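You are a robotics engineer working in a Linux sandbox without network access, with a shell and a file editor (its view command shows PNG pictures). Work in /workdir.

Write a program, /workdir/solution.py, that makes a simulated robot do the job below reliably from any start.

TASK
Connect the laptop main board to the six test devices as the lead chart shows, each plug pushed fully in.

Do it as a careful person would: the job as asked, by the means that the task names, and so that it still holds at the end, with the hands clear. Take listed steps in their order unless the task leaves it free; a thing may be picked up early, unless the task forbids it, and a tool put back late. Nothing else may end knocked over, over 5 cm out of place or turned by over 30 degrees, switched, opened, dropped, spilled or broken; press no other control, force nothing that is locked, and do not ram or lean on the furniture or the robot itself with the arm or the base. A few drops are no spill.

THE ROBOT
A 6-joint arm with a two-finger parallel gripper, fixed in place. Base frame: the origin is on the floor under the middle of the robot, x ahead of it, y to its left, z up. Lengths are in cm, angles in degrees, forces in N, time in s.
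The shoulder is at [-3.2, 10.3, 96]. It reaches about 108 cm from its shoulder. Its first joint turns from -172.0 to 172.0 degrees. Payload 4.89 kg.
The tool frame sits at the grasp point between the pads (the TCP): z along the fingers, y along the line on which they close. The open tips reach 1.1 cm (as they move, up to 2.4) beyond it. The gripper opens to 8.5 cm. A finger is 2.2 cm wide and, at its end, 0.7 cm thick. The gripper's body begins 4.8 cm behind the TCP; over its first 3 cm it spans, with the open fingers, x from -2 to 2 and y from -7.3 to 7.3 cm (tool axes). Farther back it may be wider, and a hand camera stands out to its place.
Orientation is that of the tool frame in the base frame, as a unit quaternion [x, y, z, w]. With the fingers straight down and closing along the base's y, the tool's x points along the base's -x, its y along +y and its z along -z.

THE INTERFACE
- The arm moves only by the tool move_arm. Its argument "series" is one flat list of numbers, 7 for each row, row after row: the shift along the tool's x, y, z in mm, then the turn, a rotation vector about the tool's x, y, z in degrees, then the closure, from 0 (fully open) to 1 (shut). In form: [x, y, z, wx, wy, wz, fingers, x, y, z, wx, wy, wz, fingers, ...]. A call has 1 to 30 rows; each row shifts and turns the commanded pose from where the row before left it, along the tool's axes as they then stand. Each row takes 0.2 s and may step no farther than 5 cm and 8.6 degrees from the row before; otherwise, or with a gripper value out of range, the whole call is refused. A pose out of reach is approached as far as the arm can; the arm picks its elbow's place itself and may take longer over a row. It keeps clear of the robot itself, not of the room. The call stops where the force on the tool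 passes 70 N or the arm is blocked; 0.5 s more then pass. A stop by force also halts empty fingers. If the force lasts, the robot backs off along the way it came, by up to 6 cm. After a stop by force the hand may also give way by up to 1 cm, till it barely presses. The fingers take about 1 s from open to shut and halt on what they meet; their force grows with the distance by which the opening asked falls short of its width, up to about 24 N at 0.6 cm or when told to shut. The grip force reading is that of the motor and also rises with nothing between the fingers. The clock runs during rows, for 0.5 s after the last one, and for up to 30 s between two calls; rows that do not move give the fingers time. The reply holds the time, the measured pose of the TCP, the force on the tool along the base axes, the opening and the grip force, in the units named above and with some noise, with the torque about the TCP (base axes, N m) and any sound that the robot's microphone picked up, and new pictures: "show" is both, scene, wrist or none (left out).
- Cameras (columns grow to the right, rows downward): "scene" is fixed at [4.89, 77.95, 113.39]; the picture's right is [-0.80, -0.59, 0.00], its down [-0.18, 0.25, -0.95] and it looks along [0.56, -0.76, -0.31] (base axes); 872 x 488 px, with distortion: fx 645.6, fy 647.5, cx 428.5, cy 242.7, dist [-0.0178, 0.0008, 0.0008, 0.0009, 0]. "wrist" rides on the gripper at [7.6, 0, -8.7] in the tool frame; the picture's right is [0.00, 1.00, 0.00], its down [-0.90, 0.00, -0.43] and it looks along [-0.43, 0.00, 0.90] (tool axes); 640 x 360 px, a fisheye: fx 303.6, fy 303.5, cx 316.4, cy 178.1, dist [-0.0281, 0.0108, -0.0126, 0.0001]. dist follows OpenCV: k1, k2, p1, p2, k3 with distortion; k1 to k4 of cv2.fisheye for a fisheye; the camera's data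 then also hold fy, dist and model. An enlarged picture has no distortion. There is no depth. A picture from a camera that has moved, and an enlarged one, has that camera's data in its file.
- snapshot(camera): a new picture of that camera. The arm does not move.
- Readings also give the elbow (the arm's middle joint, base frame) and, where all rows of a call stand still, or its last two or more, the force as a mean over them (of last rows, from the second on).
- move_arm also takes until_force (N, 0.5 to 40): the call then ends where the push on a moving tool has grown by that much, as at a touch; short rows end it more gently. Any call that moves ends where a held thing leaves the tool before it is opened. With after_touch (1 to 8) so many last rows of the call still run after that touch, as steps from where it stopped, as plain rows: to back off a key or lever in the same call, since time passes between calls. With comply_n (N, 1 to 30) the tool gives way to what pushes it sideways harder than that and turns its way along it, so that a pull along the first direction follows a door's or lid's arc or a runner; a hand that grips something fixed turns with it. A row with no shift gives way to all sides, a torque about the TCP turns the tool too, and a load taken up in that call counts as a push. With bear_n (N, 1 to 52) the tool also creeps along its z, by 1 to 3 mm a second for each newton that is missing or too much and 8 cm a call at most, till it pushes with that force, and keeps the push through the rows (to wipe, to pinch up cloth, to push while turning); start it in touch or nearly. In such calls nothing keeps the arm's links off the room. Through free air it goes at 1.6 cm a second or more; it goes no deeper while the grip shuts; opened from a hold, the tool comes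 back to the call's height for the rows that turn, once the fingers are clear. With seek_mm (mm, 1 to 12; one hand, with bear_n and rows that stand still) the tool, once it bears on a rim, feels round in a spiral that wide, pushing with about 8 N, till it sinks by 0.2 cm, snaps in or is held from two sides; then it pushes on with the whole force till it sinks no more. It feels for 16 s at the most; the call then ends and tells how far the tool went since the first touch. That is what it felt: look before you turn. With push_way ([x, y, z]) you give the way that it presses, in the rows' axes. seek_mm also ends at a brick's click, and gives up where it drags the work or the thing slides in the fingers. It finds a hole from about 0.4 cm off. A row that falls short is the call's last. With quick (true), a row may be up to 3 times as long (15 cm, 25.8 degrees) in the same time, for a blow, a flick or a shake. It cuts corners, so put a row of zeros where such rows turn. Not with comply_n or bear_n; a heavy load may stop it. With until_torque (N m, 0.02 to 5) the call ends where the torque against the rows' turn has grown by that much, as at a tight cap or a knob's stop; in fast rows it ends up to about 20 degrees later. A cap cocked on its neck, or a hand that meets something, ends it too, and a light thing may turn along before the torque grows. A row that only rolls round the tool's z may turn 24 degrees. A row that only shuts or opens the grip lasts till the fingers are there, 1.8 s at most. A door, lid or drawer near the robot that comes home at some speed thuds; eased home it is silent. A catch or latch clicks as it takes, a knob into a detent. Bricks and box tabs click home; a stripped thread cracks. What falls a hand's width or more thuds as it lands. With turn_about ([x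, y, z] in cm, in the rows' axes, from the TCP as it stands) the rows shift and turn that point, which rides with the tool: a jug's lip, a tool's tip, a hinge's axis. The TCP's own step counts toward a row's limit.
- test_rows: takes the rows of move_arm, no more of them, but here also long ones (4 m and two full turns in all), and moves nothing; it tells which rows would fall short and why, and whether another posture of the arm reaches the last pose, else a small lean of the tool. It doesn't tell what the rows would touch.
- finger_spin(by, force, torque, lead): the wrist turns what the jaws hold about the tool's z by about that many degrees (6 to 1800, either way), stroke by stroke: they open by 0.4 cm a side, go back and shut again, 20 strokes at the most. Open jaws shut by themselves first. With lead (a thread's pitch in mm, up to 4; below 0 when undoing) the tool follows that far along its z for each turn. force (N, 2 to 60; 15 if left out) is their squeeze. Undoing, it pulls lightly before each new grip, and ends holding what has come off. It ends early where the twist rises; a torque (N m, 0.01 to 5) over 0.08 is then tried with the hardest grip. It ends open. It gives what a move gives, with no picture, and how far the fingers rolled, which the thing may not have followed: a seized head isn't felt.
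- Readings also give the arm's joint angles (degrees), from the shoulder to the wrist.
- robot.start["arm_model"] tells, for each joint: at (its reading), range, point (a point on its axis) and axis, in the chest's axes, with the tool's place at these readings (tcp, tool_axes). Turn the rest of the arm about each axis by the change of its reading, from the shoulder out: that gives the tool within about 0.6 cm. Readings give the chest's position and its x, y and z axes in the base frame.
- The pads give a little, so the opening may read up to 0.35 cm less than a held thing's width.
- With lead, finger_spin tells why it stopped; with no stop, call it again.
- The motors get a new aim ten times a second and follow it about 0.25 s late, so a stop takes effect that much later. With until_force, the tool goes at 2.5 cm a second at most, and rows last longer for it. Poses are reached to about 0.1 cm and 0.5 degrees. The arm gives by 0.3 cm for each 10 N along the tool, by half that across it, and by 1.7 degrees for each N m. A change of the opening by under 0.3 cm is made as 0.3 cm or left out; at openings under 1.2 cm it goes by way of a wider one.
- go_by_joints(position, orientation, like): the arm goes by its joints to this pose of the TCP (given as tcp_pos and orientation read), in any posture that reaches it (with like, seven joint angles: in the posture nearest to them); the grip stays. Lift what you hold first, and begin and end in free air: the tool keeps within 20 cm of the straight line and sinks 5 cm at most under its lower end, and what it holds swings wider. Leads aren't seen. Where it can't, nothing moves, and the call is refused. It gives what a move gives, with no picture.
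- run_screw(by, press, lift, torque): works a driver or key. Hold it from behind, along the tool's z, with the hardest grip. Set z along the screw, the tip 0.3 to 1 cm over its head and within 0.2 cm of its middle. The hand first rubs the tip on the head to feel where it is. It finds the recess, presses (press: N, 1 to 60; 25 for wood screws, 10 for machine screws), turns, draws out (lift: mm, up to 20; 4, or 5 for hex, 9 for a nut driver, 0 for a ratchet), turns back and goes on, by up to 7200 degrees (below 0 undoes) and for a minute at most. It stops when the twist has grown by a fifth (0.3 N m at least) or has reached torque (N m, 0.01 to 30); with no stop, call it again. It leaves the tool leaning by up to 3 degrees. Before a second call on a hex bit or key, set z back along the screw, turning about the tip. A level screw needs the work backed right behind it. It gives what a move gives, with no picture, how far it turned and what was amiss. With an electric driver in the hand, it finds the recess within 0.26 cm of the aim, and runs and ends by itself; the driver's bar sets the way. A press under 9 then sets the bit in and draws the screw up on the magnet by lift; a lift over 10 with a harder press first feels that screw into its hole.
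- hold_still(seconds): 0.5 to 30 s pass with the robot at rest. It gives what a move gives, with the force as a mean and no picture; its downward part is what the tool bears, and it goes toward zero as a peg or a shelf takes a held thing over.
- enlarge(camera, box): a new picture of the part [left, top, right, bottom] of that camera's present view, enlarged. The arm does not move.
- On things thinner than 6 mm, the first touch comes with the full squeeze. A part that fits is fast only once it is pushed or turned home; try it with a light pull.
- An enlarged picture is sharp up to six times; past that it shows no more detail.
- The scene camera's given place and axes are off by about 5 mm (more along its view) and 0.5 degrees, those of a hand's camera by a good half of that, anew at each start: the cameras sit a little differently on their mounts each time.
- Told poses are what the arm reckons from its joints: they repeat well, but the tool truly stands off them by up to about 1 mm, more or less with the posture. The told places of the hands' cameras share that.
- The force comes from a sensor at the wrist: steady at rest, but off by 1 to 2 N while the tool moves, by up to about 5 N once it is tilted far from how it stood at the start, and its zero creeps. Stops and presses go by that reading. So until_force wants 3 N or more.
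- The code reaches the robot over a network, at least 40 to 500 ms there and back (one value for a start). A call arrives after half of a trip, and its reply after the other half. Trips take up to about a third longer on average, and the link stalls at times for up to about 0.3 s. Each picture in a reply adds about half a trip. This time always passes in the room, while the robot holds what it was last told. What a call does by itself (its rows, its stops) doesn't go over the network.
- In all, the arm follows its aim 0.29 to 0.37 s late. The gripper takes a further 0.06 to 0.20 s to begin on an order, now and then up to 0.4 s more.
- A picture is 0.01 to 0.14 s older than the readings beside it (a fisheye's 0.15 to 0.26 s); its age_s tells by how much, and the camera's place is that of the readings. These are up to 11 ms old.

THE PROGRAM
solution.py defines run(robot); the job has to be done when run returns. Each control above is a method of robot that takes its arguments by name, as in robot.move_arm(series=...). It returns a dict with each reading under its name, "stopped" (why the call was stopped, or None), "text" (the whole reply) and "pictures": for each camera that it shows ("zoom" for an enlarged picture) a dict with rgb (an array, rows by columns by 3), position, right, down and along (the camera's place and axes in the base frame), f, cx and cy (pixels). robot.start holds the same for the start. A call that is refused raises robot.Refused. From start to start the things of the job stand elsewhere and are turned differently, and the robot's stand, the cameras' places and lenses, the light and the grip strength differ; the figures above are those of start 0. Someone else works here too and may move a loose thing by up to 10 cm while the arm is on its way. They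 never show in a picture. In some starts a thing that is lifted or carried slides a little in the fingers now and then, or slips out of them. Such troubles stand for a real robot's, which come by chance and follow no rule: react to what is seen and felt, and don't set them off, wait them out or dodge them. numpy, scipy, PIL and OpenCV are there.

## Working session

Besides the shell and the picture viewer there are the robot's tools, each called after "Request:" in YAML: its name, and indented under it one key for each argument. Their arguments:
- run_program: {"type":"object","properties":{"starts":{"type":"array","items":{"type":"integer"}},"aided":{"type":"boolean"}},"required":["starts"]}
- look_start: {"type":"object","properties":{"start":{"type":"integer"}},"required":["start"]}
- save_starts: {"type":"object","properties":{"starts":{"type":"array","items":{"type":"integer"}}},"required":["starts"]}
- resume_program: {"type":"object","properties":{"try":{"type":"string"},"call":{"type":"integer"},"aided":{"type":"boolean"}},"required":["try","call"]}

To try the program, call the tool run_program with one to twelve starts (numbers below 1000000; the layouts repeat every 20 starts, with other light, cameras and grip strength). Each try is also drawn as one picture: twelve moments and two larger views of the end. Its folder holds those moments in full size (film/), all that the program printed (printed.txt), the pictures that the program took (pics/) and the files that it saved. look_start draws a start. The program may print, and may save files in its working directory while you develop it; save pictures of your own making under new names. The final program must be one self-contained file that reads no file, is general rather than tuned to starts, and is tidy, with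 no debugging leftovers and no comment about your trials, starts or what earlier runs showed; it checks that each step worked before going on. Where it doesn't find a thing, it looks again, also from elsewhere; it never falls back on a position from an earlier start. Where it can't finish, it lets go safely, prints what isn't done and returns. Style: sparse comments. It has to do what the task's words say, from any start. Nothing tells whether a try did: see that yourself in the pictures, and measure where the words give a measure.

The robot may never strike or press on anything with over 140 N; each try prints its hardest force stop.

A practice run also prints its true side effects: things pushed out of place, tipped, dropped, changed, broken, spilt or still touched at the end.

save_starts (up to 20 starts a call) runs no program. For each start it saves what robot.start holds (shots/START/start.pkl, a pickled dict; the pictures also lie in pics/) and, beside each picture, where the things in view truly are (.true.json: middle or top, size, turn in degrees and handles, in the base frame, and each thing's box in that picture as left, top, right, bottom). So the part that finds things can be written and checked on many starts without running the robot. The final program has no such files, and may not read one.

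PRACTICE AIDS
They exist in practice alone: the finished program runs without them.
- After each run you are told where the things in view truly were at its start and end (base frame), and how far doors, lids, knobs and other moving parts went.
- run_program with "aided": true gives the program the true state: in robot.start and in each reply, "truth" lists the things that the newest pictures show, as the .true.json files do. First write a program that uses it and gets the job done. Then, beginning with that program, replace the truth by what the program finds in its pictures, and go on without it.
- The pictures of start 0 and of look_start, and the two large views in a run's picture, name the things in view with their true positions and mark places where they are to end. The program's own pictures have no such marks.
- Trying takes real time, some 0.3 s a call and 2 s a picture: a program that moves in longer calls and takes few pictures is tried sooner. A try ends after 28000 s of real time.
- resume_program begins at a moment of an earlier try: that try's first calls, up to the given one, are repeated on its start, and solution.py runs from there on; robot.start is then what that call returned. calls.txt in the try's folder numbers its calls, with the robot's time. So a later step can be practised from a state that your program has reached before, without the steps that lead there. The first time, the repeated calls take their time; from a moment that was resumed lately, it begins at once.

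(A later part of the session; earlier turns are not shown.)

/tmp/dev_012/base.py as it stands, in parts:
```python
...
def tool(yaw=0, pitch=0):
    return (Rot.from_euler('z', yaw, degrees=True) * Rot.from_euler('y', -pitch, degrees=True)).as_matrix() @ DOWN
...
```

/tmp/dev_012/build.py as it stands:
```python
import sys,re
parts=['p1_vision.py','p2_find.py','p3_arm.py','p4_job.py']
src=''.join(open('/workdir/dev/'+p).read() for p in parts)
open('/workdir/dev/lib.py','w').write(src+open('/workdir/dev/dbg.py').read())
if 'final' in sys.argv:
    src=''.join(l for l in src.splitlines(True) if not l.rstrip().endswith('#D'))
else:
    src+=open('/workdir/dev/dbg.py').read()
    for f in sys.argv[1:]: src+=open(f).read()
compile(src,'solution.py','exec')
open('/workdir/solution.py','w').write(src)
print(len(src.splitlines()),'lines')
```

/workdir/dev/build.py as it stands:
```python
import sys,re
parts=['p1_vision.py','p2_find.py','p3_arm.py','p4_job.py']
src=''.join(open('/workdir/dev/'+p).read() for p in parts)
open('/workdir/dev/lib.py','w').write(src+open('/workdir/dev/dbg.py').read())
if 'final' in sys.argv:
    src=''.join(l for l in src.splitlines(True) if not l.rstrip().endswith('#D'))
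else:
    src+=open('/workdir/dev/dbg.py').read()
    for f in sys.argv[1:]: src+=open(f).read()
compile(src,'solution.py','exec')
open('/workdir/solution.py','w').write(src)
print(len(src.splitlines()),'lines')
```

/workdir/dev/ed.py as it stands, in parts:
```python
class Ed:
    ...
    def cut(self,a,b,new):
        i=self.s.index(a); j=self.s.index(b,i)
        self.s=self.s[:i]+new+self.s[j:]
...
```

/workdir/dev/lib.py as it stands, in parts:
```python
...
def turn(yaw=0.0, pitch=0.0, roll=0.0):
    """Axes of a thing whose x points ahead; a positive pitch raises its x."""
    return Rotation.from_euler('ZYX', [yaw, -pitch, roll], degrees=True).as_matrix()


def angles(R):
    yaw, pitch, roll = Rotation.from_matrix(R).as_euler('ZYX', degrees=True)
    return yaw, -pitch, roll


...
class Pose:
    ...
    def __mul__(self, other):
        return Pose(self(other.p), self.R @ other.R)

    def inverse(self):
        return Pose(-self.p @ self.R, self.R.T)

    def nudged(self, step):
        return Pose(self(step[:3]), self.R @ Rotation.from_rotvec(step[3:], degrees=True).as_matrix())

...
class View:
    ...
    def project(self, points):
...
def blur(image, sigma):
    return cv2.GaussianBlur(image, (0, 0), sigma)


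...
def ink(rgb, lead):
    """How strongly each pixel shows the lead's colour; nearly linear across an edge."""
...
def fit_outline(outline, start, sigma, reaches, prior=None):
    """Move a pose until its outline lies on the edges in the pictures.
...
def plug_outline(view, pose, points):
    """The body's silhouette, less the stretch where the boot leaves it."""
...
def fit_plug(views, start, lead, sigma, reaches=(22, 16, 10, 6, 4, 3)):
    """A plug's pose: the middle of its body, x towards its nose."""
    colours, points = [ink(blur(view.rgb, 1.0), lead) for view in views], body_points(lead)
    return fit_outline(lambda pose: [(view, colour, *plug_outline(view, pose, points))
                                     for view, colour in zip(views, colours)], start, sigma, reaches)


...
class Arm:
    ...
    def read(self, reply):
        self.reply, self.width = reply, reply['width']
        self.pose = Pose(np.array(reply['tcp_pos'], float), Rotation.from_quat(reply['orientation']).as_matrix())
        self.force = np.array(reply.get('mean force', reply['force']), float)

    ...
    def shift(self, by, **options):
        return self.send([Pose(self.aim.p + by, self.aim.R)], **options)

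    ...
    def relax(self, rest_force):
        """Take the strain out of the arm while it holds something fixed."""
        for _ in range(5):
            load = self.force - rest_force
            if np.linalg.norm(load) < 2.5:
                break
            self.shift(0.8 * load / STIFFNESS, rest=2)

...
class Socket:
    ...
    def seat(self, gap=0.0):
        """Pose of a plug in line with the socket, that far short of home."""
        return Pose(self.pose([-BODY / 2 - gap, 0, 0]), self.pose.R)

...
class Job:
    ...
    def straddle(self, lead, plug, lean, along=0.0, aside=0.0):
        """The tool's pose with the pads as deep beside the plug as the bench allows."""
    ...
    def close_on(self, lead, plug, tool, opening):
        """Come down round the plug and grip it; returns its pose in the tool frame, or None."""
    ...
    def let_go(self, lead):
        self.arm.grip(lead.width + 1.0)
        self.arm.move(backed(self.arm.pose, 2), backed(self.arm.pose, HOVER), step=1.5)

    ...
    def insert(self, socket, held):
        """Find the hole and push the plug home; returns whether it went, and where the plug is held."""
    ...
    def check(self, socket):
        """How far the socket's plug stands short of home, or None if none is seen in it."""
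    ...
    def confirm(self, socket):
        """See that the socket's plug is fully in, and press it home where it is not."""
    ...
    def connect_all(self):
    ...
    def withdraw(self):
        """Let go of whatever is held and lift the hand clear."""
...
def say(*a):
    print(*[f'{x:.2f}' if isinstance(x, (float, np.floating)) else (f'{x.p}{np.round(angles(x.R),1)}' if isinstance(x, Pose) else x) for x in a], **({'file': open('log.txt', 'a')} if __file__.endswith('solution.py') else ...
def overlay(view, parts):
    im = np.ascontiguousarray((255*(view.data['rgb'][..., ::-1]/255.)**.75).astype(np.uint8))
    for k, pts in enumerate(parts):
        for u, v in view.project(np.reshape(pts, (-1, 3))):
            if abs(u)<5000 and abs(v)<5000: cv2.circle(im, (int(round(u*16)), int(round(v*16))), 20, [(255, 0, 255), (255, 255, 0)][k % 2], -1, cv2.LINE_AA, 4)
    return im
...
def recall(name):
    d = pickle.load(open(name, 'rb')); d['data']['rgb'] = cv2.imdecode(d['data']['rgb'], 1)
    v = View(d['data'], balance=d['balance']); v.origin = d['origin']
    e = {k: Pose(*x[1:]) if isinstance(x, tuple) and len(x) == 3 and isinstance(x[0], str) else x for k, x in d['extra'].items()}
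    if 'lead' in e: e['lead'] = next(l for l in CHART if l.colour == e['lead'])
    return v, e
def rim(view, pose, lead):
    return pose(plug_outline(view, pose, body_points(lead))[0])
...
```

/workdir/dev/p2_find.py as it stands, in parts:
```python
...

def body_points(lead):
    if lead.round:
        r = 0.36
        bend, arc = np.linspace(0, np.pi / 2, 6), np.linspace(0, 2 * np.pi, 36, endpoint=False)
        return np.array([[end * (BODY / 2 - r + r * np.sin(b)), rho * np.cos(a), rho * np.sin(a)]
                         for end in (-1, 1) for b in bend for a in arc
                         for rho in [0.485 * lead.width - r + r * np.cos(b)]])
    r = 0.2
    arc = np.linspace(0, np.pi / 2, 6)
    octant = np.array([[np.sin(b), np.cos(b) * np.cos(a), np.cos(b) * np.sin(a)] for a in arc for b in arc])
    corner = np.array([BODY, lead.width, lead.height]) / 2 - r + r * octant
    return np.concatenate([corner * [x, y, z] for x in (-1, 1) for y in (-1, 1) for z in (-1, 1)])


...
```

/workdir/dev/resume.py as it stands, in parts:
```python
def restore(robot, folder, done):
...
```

View /workdir/v/a.png

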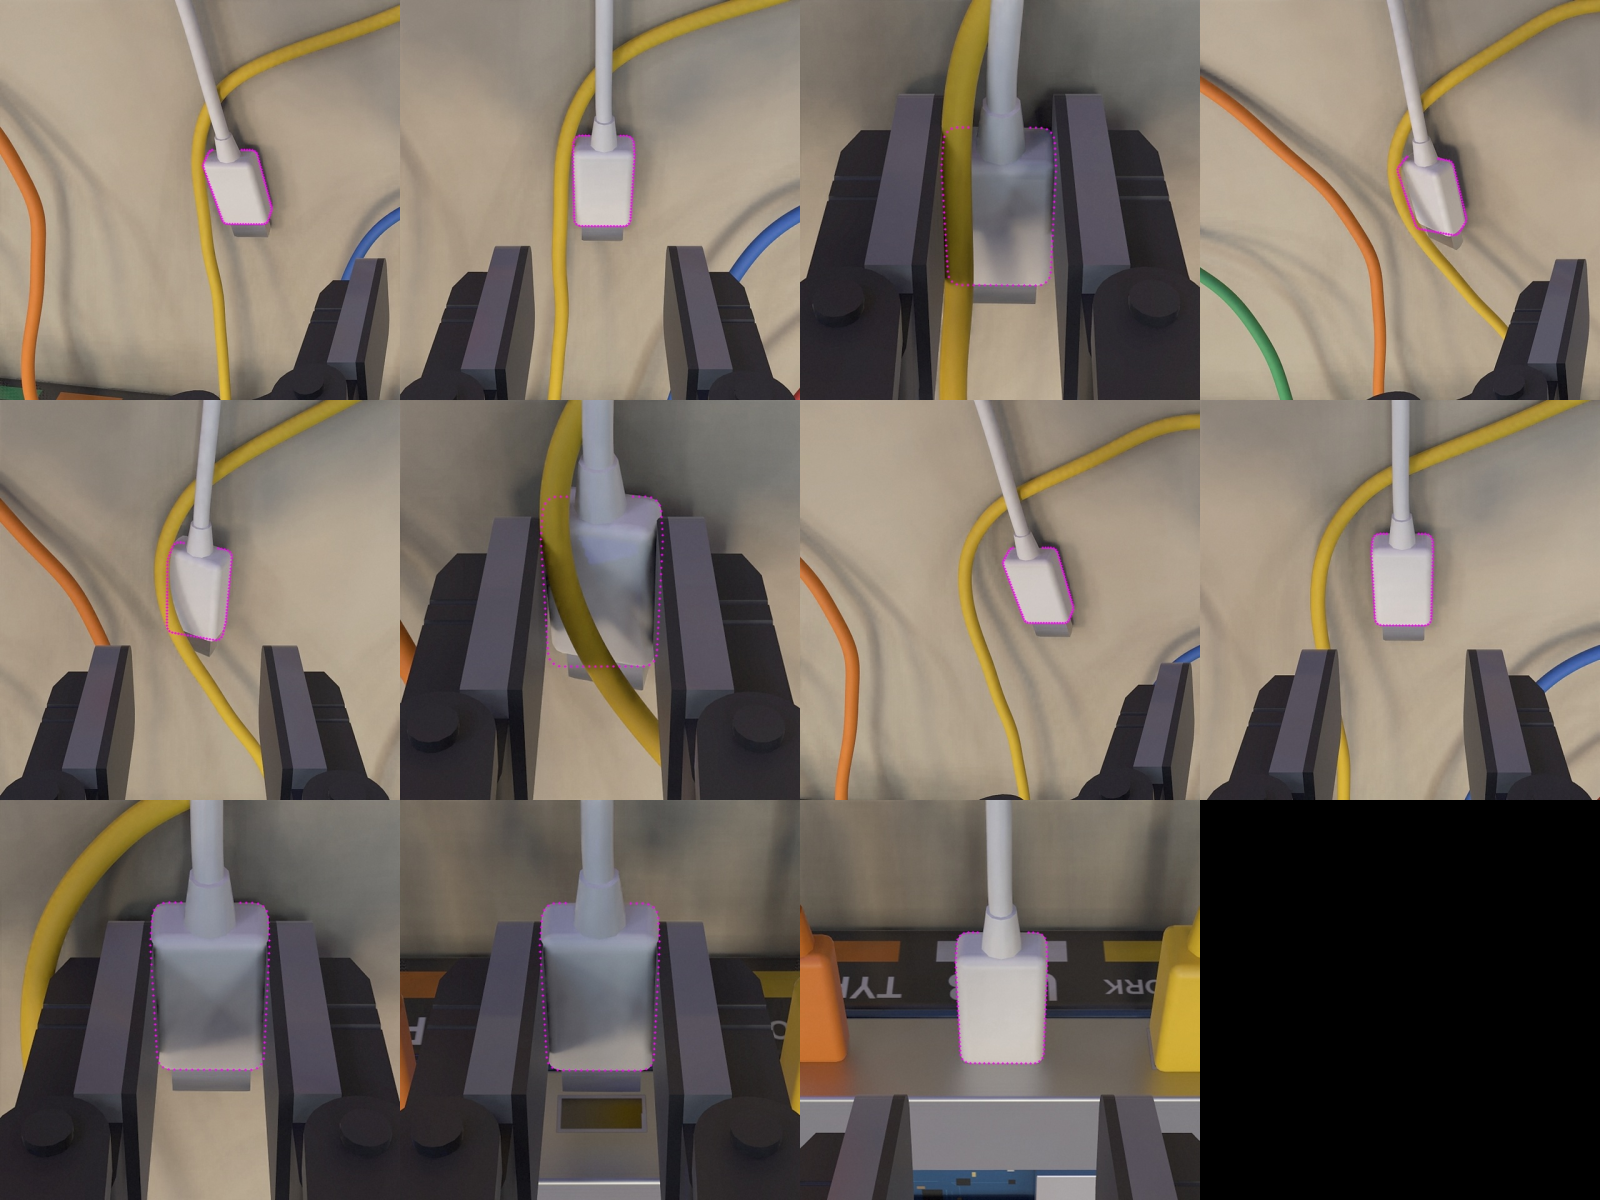

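```bash
cd /workdir && cat dev/resume.py; cat /tmp/r1.py; cat dev/dbg.py | head -50; tail -5 runs/017_start40/calls.txt | cut -c1-200; grep -n "=====" runs/017_start40/log.txt; ls runs/017_start40 | grep -v '^d[0-9]'
```

```text
def restore(robot, folder, done):
    import re
    robot.start = dict(robot.start, pictures=robot.snapshot(camera='wrist')['pictures'])
    job = Job(robot)
    log = open(f'/workdir/runs/{folder}/log.txt').read().splitlines()
    nums = lambda l: [float(x) for x in re.findall(r'-?\d+\.?\d*', re.sub(r'd\d+_\w+', '', l))]
    m = max((nums(l) for l in log if l.startswith('mount')), key=lambda m: m[3])
    job.arm.mount, job.arm.balance = np.array(m[:3]), np.array(m[4:7])
    b = nums([l for l in log if l.startswith('board')][-1])
    job.board = Pose(np.array(b[:3]), turn(*b[3:6]))
    for l in log:
        if l.startswith('socket') and nums(l)[6] > 0.8:
            lead = next(c for c in CHART if c.colour == l.split()[1]); n = nums(l)
            name = lead.port if abs(n[1] - b[1]) < 11 else lead.device
            job.sockets.append(Socket(lead, name, Pose(np.array(n[:3]), turn(*n[3:6])), None, done(name)))
    job.arm.closure = 1 - job.arm.width / 8.5 if job.arm.reply['finger_force'] < 10 else 1.0
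    return job


def run(robot):
    job = restore(robot, '012_start9', lambda n: n not in ('AUDIO', 'LOAD TESTER'))
    del ROUNDS[1:]
    job.connect_all()
    print([(s.name, s.done, s.tries) for s in job.sockets])


import pickle, time, os
np.set_printoptions(precision=2, suppress=True, linewidth=200)
COUNT = [0]
def say(*a):
    print(*[f'{x:.2f}' if isinstance(x, (float, np.floating)) else (f'{x.p}{np.round(angles(x.R),1)}' if isinstance(x, Pose) else x) for x in a], **({'file': open('log.txt', 'a')} if __file__.endswith('solution.py') else {}))
def overlay(view, parts):
    im = np.ascontiguousarray((255*(view.data['rgb'][..., ::-1]/255.)**.75).astype(np.uint8))
    for k, pts in enumerate(parts):
        for u, v in view.project(np.reshape(pts, (-1, 3))):
            if abs(u)<5000 and abs(v)<5000: cv2.circle(im, (int(round(u*16)), int(round(v*16))), 20, [(255, 0, 255), (255, 255, 0)][k % 2], -1, cv2.LINE_AA, 4)
    return im
def keep(tag, view, parts=(), **extra):
    COUNT[0] += 1
    name = f'd{COUNT[0]:03d}_{tag}'
    cv2.imwrite(name + '.jpg', overlay(view, parts))
    data = dict(view.data); data['rgb'] = cv2.imencode('.png', data['rgb'])[1]
    extra = {k: ('pose', v.p, v.R) if isinstance(v, Pose) else (v.colour if isinstance(v, Lead) else v) for k, v in extra.items()}
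    pickle.dump(dict(data=data, origin=view.origin, balance=view.balance, extra=extra), open(name + '.pkl', 'wb'))
    return name
def recall(name):
    d = pickle.load(open(name, 'rb')); d['data']['rgb'] = cv2.imdecode(d['data']['rgb'], 1)
    v = View(d['data'], balance=d['balance']); v.origin = d['origin']
    e = {k: Pose(*x[1:]) if isinstance(x, tuple) and len(x) == 3 and isinstance(x[0], str) else x for k, x in d['extra'].items()}
    if 'lead' in e: e['lead'] = next(l for l in CHART if l.colour == e['lead'])
    return v, e
def rim(view, pose, lead):
    return pose(plug_outline(view, pose, body_points(lead))[0])
def socket_marks(pose, lead, bar):
    w, h = lead.hole
    return pose([[0, a * w / 2, b * h / 2] for a in (-1, 0, 1) for b in (-1, 0, 1)] + [[0, a * bar[0] / 2, b * bar[1] / 2 - bar[2]] for a in (-1, 0, 1) for b in (-1, 1)])
462 848.7 s enlarge
463 851.5 s move_arm
464 852.0 s enlarge
465 854.4 s move_arm
466 857.6 s move_arm
29:===== POWER red t 65.40
59:===== VIDEO blue t 129.30
88:===== NETWORK yellow t 193.30
117:===== USB white t 255.30
144:===== TYPE C orange t 315.00
169:===== AUDIO green t 371.70
196:===== BENCH SUPPLY red t 442.10
221:===== TEST MONITOR blue t 511.70
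244:===== DISK DOCK white t 573.00
266:===== LOAD TESTER orange t 630.70
286:===== TEST SPEAKER green t 694.10
308:===== NETWORK HUB yellow t 761.90
calls.txt
film
film.png
log.txt
pics
printed.txt
solution.py
```

```bash
cd /workdir && cat > /tmp/r2.py <<'EOF'


def run(robot):
    job = restore(robot, '017_start40', lambda n: True)
    arm = job.arm
    for name, out in (('VIDEO', 0.35), ('AUDIO', 0.6), ('TYPE C', 0.25), ('NETWORK', 0.5), ('BENCH SUPPLY', 0.4), ('DISK DOCK', 2.0)):
        s = next(s for s in job.sockets if s.name == name)
        say('===== pull', name)
        job.check(s)
        plug = s.seat(0)
        held = job.close_on(s.lead, plug, job.straddle(s.lead, plug, 13), s.lead.width + 1.0)
        if held is None:
            say('no grip'); continue
        rest = arm.force
        for _ in range(20):
            arm.shift(-0.15 * s.pose.R[:, 0], rest=2)
            gap = s.gap(arm.pose * held)
            say('   pull', gap, arm.force - rest)
            if gap > out:
                break
        arm.relax(rest)
        job.let_go(s.lead)
        job.confirm(s)
        say('   done?', s.done)
    job.connect_all()
    job.withdraw()
    print([(s.name, s.done, s.tries) for s in job.sockets])
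EOF
python3 dev/build.py dev/resume.py /tmp/r2.py
```

```text
1169 lines
```

Request:
resume_program:
  try: "017_start40"
  call: 466

```text
start 40: the program ran to its end; ended at 1306 s after 248 calls; force stops 0; side effects: none; picture: runs/018_start40/film.png
truly, at the start (base frame, cm): red test lead middle [56.0, 22.9, 74.3]; red plug middle [62.2, 18.6, 74.5], turned -92.0 degrees; red plug middle [62.5, 26.6, 74.5], turned -92.0 degrees; blue test lead middle [52.1, 23.5, 74.2]; blue plug middle [62.2, 13.1, 74.5], turned -91.0 degrees; blue plug middle [62.6, 33.4, 74.5], turned -91.0 degrees; yellow test lead middle [49.2, 26.8, 74.2]; yellow plug middle [62.1, 9.5, 74.6], turned -94.0 degrees; yellow plug middle [64.5, 42.0, 74.6], turned -94.0 degrees; white test lead middle [45.6, -7.9, 74.2]; white plug middle [62.6, 5.3, 74.4], turned -102.0 degrees; white plug middle [56.0, -26.7, 74.4], turned -102.0 degrees; orange test lead middle [53.6, -8.4, 74.2]; orange plug middle [65.6, -0.5, 74.4], turned -101.0 degrees; orange plug middle [61.6, -20.4, 74.4], turned -101.0 degrees; green test lead middle [49.1, -5.8, 74.6]
truly, at the end (base frame, cm): red test lead middle [61.4, 20.2, 77.1]; red plug middle [67.7, 16.2, 77.6], turned -90.0 degrees; red plug middle [67.7, 24.2, 77.6], turned -90.0 degrees; blue test lead middle [57.6, 22.7, 75.6]; blue plug middle [67.7, 12.6, 77.6], turned -90.0 degrees; blue plug middle [67.7, 32.9, 77.6], turned -90.0 degrees; yellow test lead middle [53.7, 25.8, 75.1]; yellow plug middle [67.9, 9.0, 77.6], turned -90.0 degrees; yellow plug middle [67.9, 41.6, 77.6], turned -90.0 degrees; white test lead middle [53.7, -10.2, 75.3]; white plug middle [67.7, 5.4, 77.6], turned -90.0 degrees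; white plug middle [67.6, -27.2, 77.6], turned -90.0 degrees; orange test lead middle [57.6, -8.4, 75.6]; orange plug middle [67.5, 1.7, 77.6], turned -90.0 degrees; orange plug middle [67.5, -18.5, 77.6], turned -90.0 degrees; green test lead middle [61.4, -5.8, 77.3]
[('POWER', True, 0), ('VIDEO', np.True_, 0), ('NETWORK', np.True_, 0), ('USB', True, 0), ('TYPE C', np.True_, 0), ('AUDIO', np.True_, 0), ('DISK DOCK', np.True_, 1), ('LOAD TESTER', True, 0), ('TEST SPEAKER', True, 0), ('BENCH SUPPLY', np.True_, 1), ('TEST MONITOR', True, 0), ('NETWORK HUB', True, 0)]
```

```bash
cd /workdir && grep -v offer runs/018_start40/log.txt | cut -c1-150 | awk '/   pull/{l=$0; next} {if(l){print l; l=""} print}' | head -150
```

```text
===== pull VIDEO
check VIDEO -0.03 [ 0.03 -0.02 -0.  ][-0.1  0.   0. ] 0.95 d001_check
  down [-0.05  0.1   0.05] [ 0.1 -0.1  0.5] 2.99
  grip 2.01 32.30 [ 0.02 -1.58  0.39]
   pull 0.39 [ 9.43  1.44 -0.47]
check VIDEO 0.32 [-0.32 -0.   -0.01][-0.1  0.   0.1] 0.96 d002_check
  down [-0.01  0.    0.03] [ 0.1 -0.1  0.1] 2.99
  grip 2.01 31.30 [-0.02  0.25  0.33]
    push [ 0. -0.] 0.13 [-9.01 -0.59  2.52] False 2.01
    push [0.03 0.02] -0.03 [-11.36  -0.3    2.29] False 2.01
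    push [0.04 0.03] -0.04 [-18.75  -0.77   3.62] False 2.01
    push [0.05 0.04] -0.05 [-23.69  -1.48   4.36] False 2.01
    push [0.05 0.04] -0.05 [-29.2   -1.14   3.72] False 2.01
    relaxed [-0.85 -0.11 -0.26] -0.06
check VIDEO -0.03 [ 0.03  0.01 -0.  ][-0.1  0.1  0.1] 0.95 d003_check
   done? True
===== pull AUDIO
check AUDIO 0.02 [-0.02 -0.02  0.01][0. 0. 0.] 0.88 d004_check
  down [-0.   -0.02  0.03] [0.4 0.  0.2] 1.89
  grip 0.88 32.10 [0.27 1.18 0.43]
   pull 0.66 [ 3.66  1.07 -0.41]
check AUDIO 0.65 [-0.65 -0.02  0.01][ 0.1 -0.1  0. ] 0.94 d005_check
  down [0.11 0.02 0.03] [0.3 0.2 0.3] 1.89
  grip 0.92 31.40 [0.08 0.25 0.35]
    push [0.01 0.01] 0.53 [-9.12  0.47  1.49] False 0.92
    push [0.01 0.02] 0.40 [-15.16   0.32   2.29] False 0.88
    push [-0.01  0.01] 0.01 [-9.16  0.14  0.65] False 0.88
    push [-0.01  0.01] 0.00 [-15.77   0.18   2.78] False 0.88
    push [-0.    0.02] -0.00 [-22.21   0.97   4.28] False 0.88
    push [-0.01  0.03] -0.01 [-26.4    0.45   2.91] False 0.88
    push [0.01 0.04] -0.00 [-30.62  -0.02   3.41] False 0.88
    relaxed [-0.98  0.13 -0.4 ] -0.01
check AUDIO 0.03 [-0.03 -0.01  0.01][0.1 0.  0. ] 0.88 d006_check
   done? True
===== pull TYPE C
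check TYPE C -0.04 [ 0.04 -0.02 -0.01][-0.   0.2 -0.1] 0.89 d007_check
  down [ 0.01  0.02 -0.01] [0.1 0.1 0.2] 2.28
  grip 1.28 32.20 [0.02 0.04 0.23]
   pull 0.28 [ 9.63  1.49 -0.28]
check TYPE C 0.28 [-0.28 -0.03 -0.02][-0.1 -0.1 -0.1] 0.94 d008_check
  down [-0.01 -0.05  0.04] [0.4 0.1 0.2] 2.28
  grip 1.28 31.60 [0.28 1.52 0.06]
    push [-0.01  0.01] 0.13 [-9.81  1.22  1.59] False 1.28
    push [0.01 0.02] 0.01 [-12.84  -0.29   2.46] False 1.28
    push [0.   0.03] -0.01 [-17.74   0.56   3.88] False 1.28
    push [0.01 0.03] -0.01 [-22.14   0.16   4.75] False 1.28
    push [0.01 0.04] 0.00 [-28.13   0.87   3.99] False 1.28
    relaxed [-0.81 -1.28 -0.39] -0.01
check TYPE C -0.01 [ 0.01  0.   -0.01][-0.1 -0.1  0.1] 0.88 d009_check
   done? True
===== pull NETWORK
check NETWORK -0.04 [ 0.04 -0.01 -0.01][-0.1  0.2  0.1] 0.93 d010_check
  down [0.01 0.01 0.  ] [0.1 0.2 0.6] 2.28
  grip 1.39 31.60 [0.06 0.96 0.43]
   pull 0.69 [ 5.06  0.68 -0.25]
check NETWORK 0.64 [-0.64 -0.04 -0.01][-0.1  0.2  0.1] 0.95 d011_check
  down [-0.08 -0.04 -0.03] [0.3 0.4 0.8] 2.40
  grip 1.39 31.40 [0.4  0.21 0.56]
    push [0.01 0.03] 0.48 [-10.67  -0.09   2.11] False 1.39
    push [0.02 0.03] 0.40 [-14.88   0.77   2.85] False 1.39
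    push [0.01 0.04] 0.04 [-9.44 -0.55  1.05] False 1.39
    push [0.01 0.04] -0.01 [-15.46  -0.66   2.  ] False 1.39
    push [0.01 0.05] -0.02 [-19.87  -1.23   2.81] False 1.39
    push [0.02 0.06] -0.03 [-25.57  -0.53   2.23] False 1.39
    push [0.01 0.07] -0.03 [-30.05  -1.1    2.58] False 1.39
    relaxed [-0.98 -0.02 -0.61] -0.02
check NETWORK -0.04 [ 0.04 -0.04 -0.02][-0.1  0.1  0.1] 0.91 d012_check
   done? True
===== pull BENCH SUPPLY
check BENCH SUPPLY -0.07 [ 0.07 -0.01  0.  ][0.2 0.2 0. ] 0.99 d013_check
  down [ 0.02  0.   -0.02] [0.4 0.2 0.2] 2.07
  grip 1.12 31.70 [0.1  0.58 0.21]
   pull 0.79 [1.45 0.72 0.59]
check BENCH SUPPLY 1.02 [-1.02  0.01 -0.  ][-0.  0. -0.] 0.08 d014_check
   done? False
===== pull DISK DOCK
check DISK DOCK -0.06 [ 0.06 -0.01 -0.  ][-0.2 -0.2  0. ] 0.96 d015_check
  down [-0.05  0.01  0.02] [0.1 0.2 0.2] 2.60
  grip 1.60 31.50 [0.09 0.74 0.33]
   pull 2.12 [ 0.44 -0.49 -0.29]
check DISK DOCK 0.65 [-0.65  0.05 -0.  ][-0.  -0.2  0. ] 0.39 d016_check
   done? False
d017_plan d018_plan d019_plan
===== DISK DOCK white t 1174.10
  approach (13, np.float64(0.0))
inspect [ 66.12 -27.35  74.42][ 0.1 -0.   0. ] -> [ 65.9  -27.37  74.4 ][-1.5 -0.  -0.2] 1.00 d020_look d021_look
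  room [0.  0.  0.5 0.5] [0. 0. 0. 0. 0. 0. 0. 0.]
  down [ 0.    0.06 -0.02] [0.1 0.1 0.4] 2.60
  grip 1.60 31.30 [0.07 0.58 0.59]
  at grip [-0.03 -0.    0.02][-0.1 -0.1  0.1] 1.00 d022_grip
  snagged? 0.00
  in hand [-0.03 -0.02  0.05][-0.1 -0.4  0.1] 0.95 d023_hand
  snagged? 0.00
    push [-0.06 -0.  ] 0.76 [-1.88 -0.01 -0.61] False 1.60
    push [ 0.01 -0.03] 0.58 [-7.87  0.8   1.13] False 1.60
    push [ 0.01 -0.04] 0.39 [-11.92   1.4    1.5 ] False 1.60
    push [ 0.   -0.02] 0.33 [-15.95   3.05   2.15] False 1.60
    push [ 0.01 -0.02] -0.10 [-9.24  0.45 -1.62] True 1.60
    push [ 0.02 -0.  ] -0.11 [-18.49   0.74   0.46] True 1.60
    relaxed [-1.3   0.1  -1.17] -0.11
check DISK DOCK -0.07 [ 0.07 -0.01 -0.  ][-0.1 -0.3 -0.1] 0.94 d024_check
d025_plan d026_plan d027_plan
===== BENCH SUPPLY red t 1232.80
  approach (13, np.float64(-0.0))
inspect [66.88 22.91 74.52][-1.9 -0.   0. ] -> [66.57 22.86 74.83][-3.2 -0.8 -0. ] 0.61 d028_look d029_look
  room [0.  0.  0.5 0.5] [0. 0. 0. 0. 0. 0. 0. 0.]
  down [-0.03  0.07  0.  ] [-0.2  0.1  0.3] 2.07
  grip 1.12 31.90 [-0.07  0.16  0.66]
  at grip [-0.21  0.03 -0.  ][-0. -0. -0.] 0.88 d030_grip
  snagged? 0.00
  in hand [-0.18  0.02 -0.  ][-0. -0. -0.] 0.75 d031_hand
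  snagged? 0.00
    push [-0.01  0.08] 1.17 [-11.41  -0.42   2.48] False 1.12
    push [-0.02  0.09] 1.17 [-19.45  -1.65   4.23] False 1.12
    relaxed [-0.19  0.25 -0.05] 1.20
  touch moved it 0.22
  in hand [-0.17 -0.05  0.  ][ 0.  0. -0.] 0.86 d032_hand
  snagged? 0.00
    push [0.02 0.06] 0.81 [-2.91  1.11  0.3 ] False 1.12
    push [0.02 0.07] 0.65 [-7.61  0.45  1.37] False 1.12
    push [0.03 0.08] 0.45 [-12.6   -0.13   3.09] False 1.12
    push [0.01 0.07] 0.40 [-15.52   0.61   3.67] False 1.12
    push [0.04 0.09] 0.02 [-9.17  0.19  0.73] True 1.12
    push [0.03 0.1 ] -0.02 [-17.11   0.77   1.92] True 1.12
    relaxed [-0.76  0.14 -0.68] -0.00
check BENCH SUPPLY -0.02 [ 0.02  0.   -0.  ][0.1 0.2 0. ] 0.86 d033_check
```

```bash
cd /workdir && cat > /tmp/c.py <<'EOF'
import sys; sys.path.insert(0,'dev')
from lib import *
ims=[]
for f in ['runs/018_start40/d028_look','runs/018_start40/d029_look','runs/017_start57/d065_look','runs/017_start57/d066_look','runs/017_start74/d067_look','runs/017_start74/d068_look']:
    v,e=recall(f+'.pkl')
    im=cv2.imread(f+'.jpg')
    u,w=v.project(e['plug'].p).astype(int)
    ims.append(cv2.resize(im[max(w-130,0):w+130,max(u-130,0):u+130],(520,520),interpolation=cv2.INTER_CUBIC))
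cv2.imwrite('v/a.png',np.vstack([np.hstack(ims[0::2]),np.hstack(ims[1::2])]))
EOF
python3 /tmp/c.py
```

```text
(no output)
```

View /workdir/v/a.png

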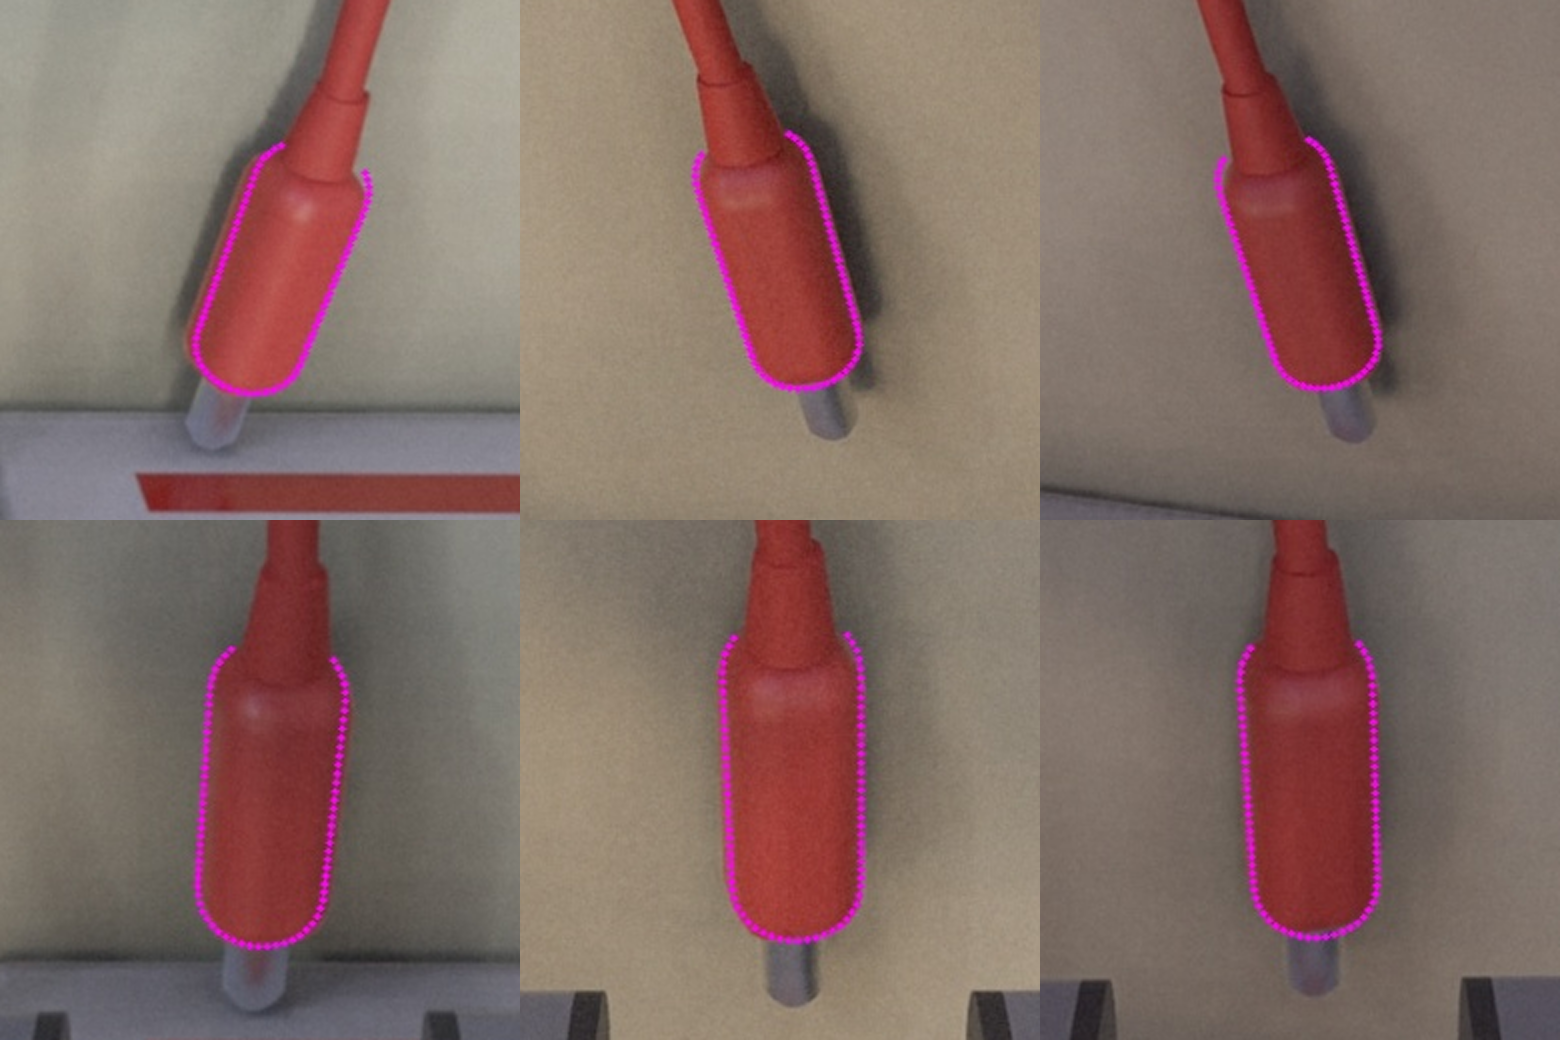

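```bash
cd /workdir && cat > /tmp/c2.py <<'EOF'
import sys,glob,re; sys.path.insert(0,'dev')
import lib
from lib import *
from multiprocessing import Pool
cv2.setNumThreads(1)
cases=[]
for log in sorted(glob.glob('runs/01[67]_start*/log.txt')):
    col=None
    for l in open(log):
        if l.startswith('====='): col=l.split()[-3]
        if l.startswith('inspect') and col in('red','green'):
            n=[float(x) for x in re.findall(r'-?\d+\.?\d*', re.sub(r'd\d+_\w+','',l))]
            cases.append((col,[log[:-7]+f+'.pkl' for f in re.findall(r'd\d+_look',l)],n))
def shape(L,k,r):
    def bp(lead):
        R=k*lead.width; rr=min(r,R-0.01)
        bend, arc = np.linspace(0, np.pi / 2, 6), np.linspace(0, 2 * np.pi, 36, endpoint=False)
        return np.array([[end * (L / 2 - rr + rr * np.sin(b)), rho * np.cos(a), rho * np.sin(a)] for end in (-1, 1) for b in bend for a in arc for rho in [R - rr + rr * np.cos(b)]])
    return bp
P=[(2.8,.485,.36),(2.8,.5,.36),(2.8,.52,.36),(2.8,.5,.28),(2.8,.52,.28),(2.8,.5,.2),(2.72,.5,.28),(2.8,.54,.36),(2.8,.54,.44),(2.8,.52,.44)]
def one(c):
    col,fs,n=c
    vs=[recall(f) for f in fs]; e=vs[0][1]; vs=[v for v,_ in vs]
    out=[]
    for p in P:
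        lib.body_points=shape(*p)
        pose,share=fit_plug(vs,Pose(np.array(n[6:9]),turn(n[9],n[10])),e['lead'],[.8,.8,.8,.1,10,10],(10,6,4,3))
        out.append((share,pose.p[2]-e['board'].p[2]-e['lead'].height/2,angles(pose.R)[1]))
    return out
with Pool(8) as pool: res=np.array(pool.map(one,cases))
for col in('red','green'):
    r=res[[c[0]==col for c in cases]]
    print(col,len(r))
    for k,p in enumerate(P): print(p,np.median(r[:,k],0),r[:,k].std(0))
EOF
python3 /tmp/c2.py
```

```text
red 48
(2.8, 0.485, 0.36) [0.75 0.15 0.96] [0.04 0.05 0.91]
(2.8, 0.5, 0.36) [0.81 0.05 0.99] [0.07 0.08 0.92]
(2.8, 0.52, 0.36) [ 0.84  0.05 -1.31] [0.06 0.06 0.65]
(2.8, 0.5, 0.28) [ 0.76  0.1  -1.83] [0.05 0.07 1.26]
(2.8, 0.52, 0.28) [ 0.78  0.08 -3.63] [0.05 0.05 1.01]
(2.8, 0.5, 0.2) [0.72 0.09 0.07] [0.06 0.05 2.91]
(2.72, 0.5, 0.28) [ 0.8   0.08 -0.08] [0.07 0.08 1.  ]
(2.8, 0.54, 0.36) [ 0.71  0.02 -3.45] [0.04 0.06 1.01]
(2.8, 0.54, 0.44) [ 0.76 -0.04  0.13] [0.04 0.06 0.86]
(2.8, 0.52, 0.44) [0.83 0.05 1.59] [0.09 0.06 0.79]
green 50
(2.8, 0.485, 0.36) [1.   0.06 0.06] [0.04 0.08 1.14]
(2.8, 0.5, 0.36) [ 0.98  0.05 -1.2 ] [0.03 0.07 1.16]
(2.8, 0.52, 0.36) [ 0.78  0.01 -3.2 ] [0.07 0.07 1.25]
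(2.8, 0.5, 0.28) [ 0.91  0.05 -1.76] [0.03 0.07 1.38]
(2.8, 0.52, 0.28) [ 0.74  0.04 -5.79] [0.04 0.08 1.34]
(2.8, 0.5, 0.2) [ 0.87  0.04 -0.98] [0.03 0.07 1.39]
(2.72, 0.5, 0.28) [ 0.95  0.05 -2.02] [0.03 0.07 1.2 ]
(2.8, 0.54, 0.36) [ 0.57 -0.06 -3.84] [0.07 0.09 1.72]
(2.8, 0.54, 0.44) [ 0.59 -0.1  -0.3 ] [0.07 0.08 1.14]
(2.8, 0.52, 0.44) [ 0.8  -0.03 -0.14] [0.05 0.07 1.18]
```

```bash
cd /workdir && python3 - <<'EOF'
s=open('/tmp/c2.py').read()
s=s.replace("def shape(L,k,r):\n    def bp(lead):\n","""def shape(L,k,r,box=0):
    def bp(lead):
        if box:
            arc = np.linspace(0, np.pi / 2, 6); rr=r*lead.width
            octant = np.array([[np.sin(b), np.cos(b) * np.cos(a), np.cos(b) * np.sin(a)] for a in arc for b in arc])
            corner = np.array([L, 2*k*lead.width, 2*k*lead.height]) / 2 - rr + rr * octant
            return np.concatenate([corner * [x, y, z] for x in (-1, 1) for y in (-1, 1) for z in (-1, 1)])
""")
import re
s=re.sub(r"P=\[.*\]\n","P=[(2.8,.51,.4),(2.8,.515,.4),(2.76,.51,.36),(2.76,.5,.36),(2.8,.495,.36),(2.8,.5,.45,1),(2.8,.5,.4,1),(2.8,.5,.35,1),(2.8,.49,.4,1),(2.8,.48,.35,1)]\n",s)
open('/tmp/c3.py','w').write(s)
EOF
python3 /tmp/c3.py
```

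```text
red 48
(2.8, 0.51, 0.4) [0.9  0.04 1.45] [0.08 0.07 0.82]
(2.8, 0.515, 0.4) [0.86 0.04 0.63] [0.09 0.06 0.73]
(2.76, 0.51, 0.36) [0.89 0.04 1.01] [0.08 0.07 0.81]
(2.76, 0.5, 0.36) [0.82 0.03 2.33] [0.08 0.08 1.01]
(2.8, 0.495, 0.36) [0.78 0.1  0.94] [0.04 0.07 0.98]
(2.8, 0.5, 0.45, 1) [0.9  0.06 4.85] [0.08 0.07 1.04]
(2.8, 0.5, 0.4, 1) [1.   0.04 0.68] [0.03 0.06 0.58]
(2.8, 0.5, 0.35, 1) [ 0.91  0.03 -3.03] [0.07 0.06 0.94]
(2.8, 0.49, 0.4, 1) [0.98 0.05 2.3 ] [0.06 0.06 0.71]
(2.8, 0.48, 0.35, 1) [ 0.99  0.05 -0.07] [0.07 0.06 0.76]
green 50
(2.8, 0.51, 0.4) [ 0.92  0.02 -1.29] [0.05 0.07 1.26]
(2.8, 0.515, 0.4) [ 0.84 -0.   -1.55] [0.06 0.07 1.37]
(2.76, 0.51, 0.36) [ 0.92  0.02 -1.69] [0.05 0.07 1.22]
(2.76, 0.5, 0.36) [ 1.    0.04 -0.65] [0.03 0.07 1.2 ]
(2.8, 0.495, 0.36) [ 0.99  0.05 -0.68] [0.03 0.08 1.15]
(2.8, 0.5, 0.45, 1) [ 0.99  0.02 -1.17] [0.04 0.07 1.22]
(2.8, 0.5, 0.4, 1) [ 0.83  0.   -4.35] [0.07 0.07 1.26]
(2.8, 0.5, 0.35, 1) [ 0.7   0.01 -7.16] [0.05 0.07 1.58]
(2.8, 0.49, 0.4, 1) [ 0.95  0.05 -2.49] [0.04 0.07 1.15]
(2.8, 0.48, 0.35, 1) [ 0.89  0.06 -3.38] [0.04 0.08 1.44]
```

```bash
cd /workdir && python3 - <<'EOF'
import re
s=open('/tmp/c3.py').read()
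s=re.sub(r"P=\[.*\]\n","P=[(2.8,.5,r,1) for r in (.38,.39,.4,.41,.44,.46,.47,.48,.495)]\n",s)
open('/tmp/c3.py','w').write(s)
EOF
python3 /tmp/c3.py
```

```text
red 48
(2.8, 0.5, 0.38, 1) [ 1.    0.04 -0.75] [0.03 0.06 0.7 ]
(2.8, 0.5, 0.39, 1) [ 1.    0.04 -0.09] [0.03 0.06 0.61]
(2.8, 0.5, 0.4, 1) [1.   0.04 0.68] [0.03 0.06 0.58]
(2.8, 0.5, 0.41, 1) [1.   0.05 1.42] [0.03 0.06 0.62]
(2.8, 0.5, 0.44, 1) [0.94 0.05 3.92] [0.06 0.07 0.93]
(2.8, 0.5, 0.46, 1) [0.86 0.06 5.8 ] [0.09 0.07 1.05]
(2.8, 0.5, 0.47, 1) [0.81 0.06 6.82] [0.09 0.07 1.05]
(2.8, 0.5, 0.48, 1) [0.77 0.06 7.93] [0.07 0.07 0.96]
(2.8, 0.5, 0.495, 1) [0.74 0.06 9.46] [0.05 0.07 0.82]
green 50
(2.8, 0.5, 0.38, 1) [ 0.76  0.   -5.66] [0.06 0.08 1.24]
(2.8, 0.5, 0.39, 1) [ 0.79  0.   -5.11] [0.07 0.07 1.18]
(2.8, 0.5, 0.4, 1) [ 0.83  0.   -4.35] [0.07 0.07 1.26]
(2.8, 0.5, 0.41, 1) [ 0.87  0.   -3.61] [0.07 0.07 1.25]
(2.8, 0.5, 0.44, 1) [ 0.97  0.02 -1.81] [0.04 0.07 1.21]
(2.8, 0.5, 0.46, 1) [ 1.    0.03 -0.74] [0.03 0.07 1.23]
(2.8, 0.5, 0.47, 1) [ 1.    0.04 -0.22] [0.03 0.07 1.22]
(2.8, 0.5, 0.48, 1) [1.   0.04 0.31] [0.03 0.07 1.21]
(2.8, 0.5, 0.495, 1) [1.   0.05 1.14] [0.02 0.07 1.2 ]
```

```bash
cd /workdir && python3 - <<'EOF'
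import sys; sys.path.insert(0,'dev')
from ed import Ed
with Ed('p2_find.py') as e:
    e.cut("def body_points(lead):\n", "    arc = np.linspace(0, np.pi / 2, 6)\n    octant", "def body_points(lead):\n    r = 0.43 if lead.round else 0.2\n")
EOF
sed -n '/^def body_points/,/^def plug_outline/p' dev/p2_find.py; cat dev/ed.py
```

```text
def body_points(lead):
    r = 0.43 if lead.round else 0.2
    arc = np.linspace(0, np.pi / 2, 6)
    octant = np.array([[np.sin(b), np.cos(b) * np.cos(a), np.cos(b) * np.sin(a)] for a in arc for b in arc])
    corner = np.array([BODY, lead.width, lead.height]) / 2 - r + r * octant
    return np.concatenate([corner * [x, y, z] for x in (-1, 1) for y in (-1, 1) for z in (-1, 1)])


def plug_outline(view, pose, points):
class Ed:
    def __init__(self, p): self.p='/workdir/dev/'+p; self.s=open(self.p).read()
    def rep(self,a,b):
        assert self.s.count(a)==1,(self.s.count(a),a)
        self.s=self.s.replace(a,b)
    def cut(self,a,b,new):
        i=self.s.index(a); j=self.s.index(b,i)
        self.s=self.s[:i]+new+self.s[j:]
    def __enter__(self): return self
    def __exit__(self,t,*a):
        if t is None: open(self.p,'w').write(self.s)
```

```bash
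cd /workdir && python3 dev/build.py && cat > /tmp/c4.py <<'EOF'
import sys,glob,re; sys.path.insert(0,'dev')
import lib
from lib import *
from dataclasses import replace
from multiprocessing import Pool
cv2.setNumThreads(1)
def held2(view, tool, held, lead, sigma):
    colour, points = ink(blur(view.rgb, 1.0), lead), body_points(lead)
    def outline(pose):
        local, normals = plug_outline(view, pose, points)
        free = (np.abs(normals[:, 0]) < 0.45) | (tool.local(pose(local))[:, 0] > 1.2)
        return [(view, colour, local[free], normals[free])]
    fits = [fit_outline(outline, tool * held.nudged([x, 0, 0, 0, 0, 0]), sigma, (22, 16, 10, 6, 4, 3)) for x in (0, -0.4, 0.4)]
    pose, share = max(fits, key=lambda fit: fit[1] + 0.03 * (fit is fits[0]))
    return tool.inverse() * pose, share
def one(f):
    v,e=recall(f)
    if not e['lead'].round: return None
    out=[]
    for s in ([0.5, 0.1, 0.003, 0.03, 0.03, 0.03],[0.5, 0.2, 0.5, 0.3, 8, 0.3]):
        p,sh=held2(v,e['tool'],e['held'],e['lead'],s); d=e['held'].inverse()*p
        out.append([*d.p,angles(d.R)[1],sh])
    return e['lead'].colour,out
def chk(f):
    v,e=recall(f)
    if not e['lead'].round: return None
    s=Socket(e['lead'],'',e['socket'],None)
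    fits = [fit_plug([v], s.seat(gap), e['lead'], [0.8, 0.1, 0.02, 0.5, 0.5, 0.5], (16, 10, 6, 4, 3)) for gap in (0, 0.35, 0.7)]
    pose, share = max(fits, key=lambda fit: fit[1])
    return e['lead'].colour,[s.gap(pose),share]
with Pool(8) as pool:
    res=[r for r in pool.map(one,sorted(glob.glob('runs/017_start*/d*_hand.pkl'))) if r]
    ck=[r for r in pool.map(chk,sorted(glob.glob('runs/017_start*/d*_check.pkl'))) if r]
for col in('red','green'):
    r=np.array([x for c,x in res if c==col]); print(col,len(r))
    for k in (0,1): print('  ',r[:,k].mean(0),r[:,k].std(0),r[:,k].min(0),r[:,k].max(0))
    r=np.array([x for c,x in ck if c==col]); print('  check',len(r),r.mean(0),r.std(0),r.min(0),r.max(0))
EOF
python3 /tmp/c4.py
```

```text
1117 lines
red 24
   [ 0.01 -0.01  0.    0.    0.99] [0.06 0.02 0.   0.   0.04] [-0.11 -0.05 -0.   -0.    0.82] [0.11 0.05 0.   0.   1.  ]
   [-0.04 -0.01 -0.    2.68  0.99] [0.07 0.02 0.08 2.86 0.04] [-0.28 -0.05 -0.21 -1.2   0.82] [0.14 0.06 0.19 9.16 1.  ]
  check 48 [-0.05  0.63] [0.04 0.05] [-0.13  0.58] [0.06 0.89]
green 24
   [ 0.05 -0.    0.    0.    1.  ] [0.06 0.02 0.   0.   0.  ] [-0.06 -0.04 -0.    0.    1.  ] [0.17 0.05 0.   0.   1.  ]
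   [-0.05  0.   -0.03  6.67  1.  ] [0.06 0.02 0.05 2.15 0.  ] [-0.2  -0.03 -0.18  3.42  1.  ] [ 0.07  0.05  0.05 10.9   1.  ]
  check 48 [-0.06  0.92] [0.04 0.03] [-0.14  0.86] [0.06 1.  ]
```

```bash
cd /workdir && cat > /tmp/c5.py <<'EOF'
import sys,glob; sys.path.insert(0,'dev')
from lib import *
ims=[]
for f in sorted(glob.glob('runs/017_start4[05]/d*_check.pkl')):
    v,e=recall(f)
    if e['lead'].colour!='red' or len(ims)>=6: continue
    s=Socket(e['lead'],'',e['socket'],None)
    pose,share=fit_plug([v], s.seat(0), e['lead'], [0.8, 0.1, 0.02, 0.5, 0.5, 0.5], (16, 10, 6, 4, 3))
    print(f,share,s.seat().inverse().__mul__(pose).p)
    im=overlay(v,[rim(v,pose,e['lead'])])
    u,w=v.project(pose.p).astype(int)
    ims.append(cv2.resize(im[max(w-150,0):w+150,max(u-150,0):u+150],(520,520),interpolation=cv2.INTER_CUBIC))
cv2.imwrite('v/a.png',np.hstack(ims[:3]))
EOF
python3 /tmp/c5.py; grep -h "^check POWER\|^check BENCH" runs/017_start4[05]/log.txt
```

```text
runs/017_start40/d021_check.pkl 0.6272083520889282 [ 0.03 -0.01 -0.01]
runs/017_start40/d069_check.pkl 0.6233766078948975 [ 0.13  0.04 -0.01]
runs/017_start40/d118_check.pkl 0.639194905757904 [ 0.06  0.01 -0.  ]
runs/017_start40/d119_check.pkl 0.6233766078948975 [ 0.11  0.01 -0.01]
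runs/017_start45/d021_check.pkl 0.6127862334251404 [ 0.02 -0.   -0.  ]
runs/017_start45/d069_check.pkl 0.5844155550003052 [ 0.09  0.03 -0.  ]
check POWER -0.04 [ 0.04 -0.03  0.01][-0.   0.1  0. ] 0.86 d021_check
check BENCH SUPPLY -0.13 [ 0.13  0.02 -0.01][ 0.1 -0.   0. ] 1.00 d069_check
check POWER -0.14 [ 0.14 -0.01  0.  ][ 0.  -0.1 -0. ] 0.79 d118_check
check BENCH SUPPLY -0.11 [ 0.11 -0.01 -0.01][ 0.2 -0.1  0. ] 1.00 d119_check
check POWER -0.04 [ 0.04 -0.02  0.  ][0.1 0.1 0. ] 0.88 d021_check
check BENCH SUPPLY -0.13 [ 0.13 -0.   -0.01][-0.  0.  0.] 0.92 d069_check
check POWER -0.02 [ 0.02 -0.01  0.  ][0.2 0.1 0. ] 0.82 d118_check
check BENCH SUPPLY -0.08 [ 0.08  0.02 -0.01][0.1 0.  0. ] 0.95 d119_check
```

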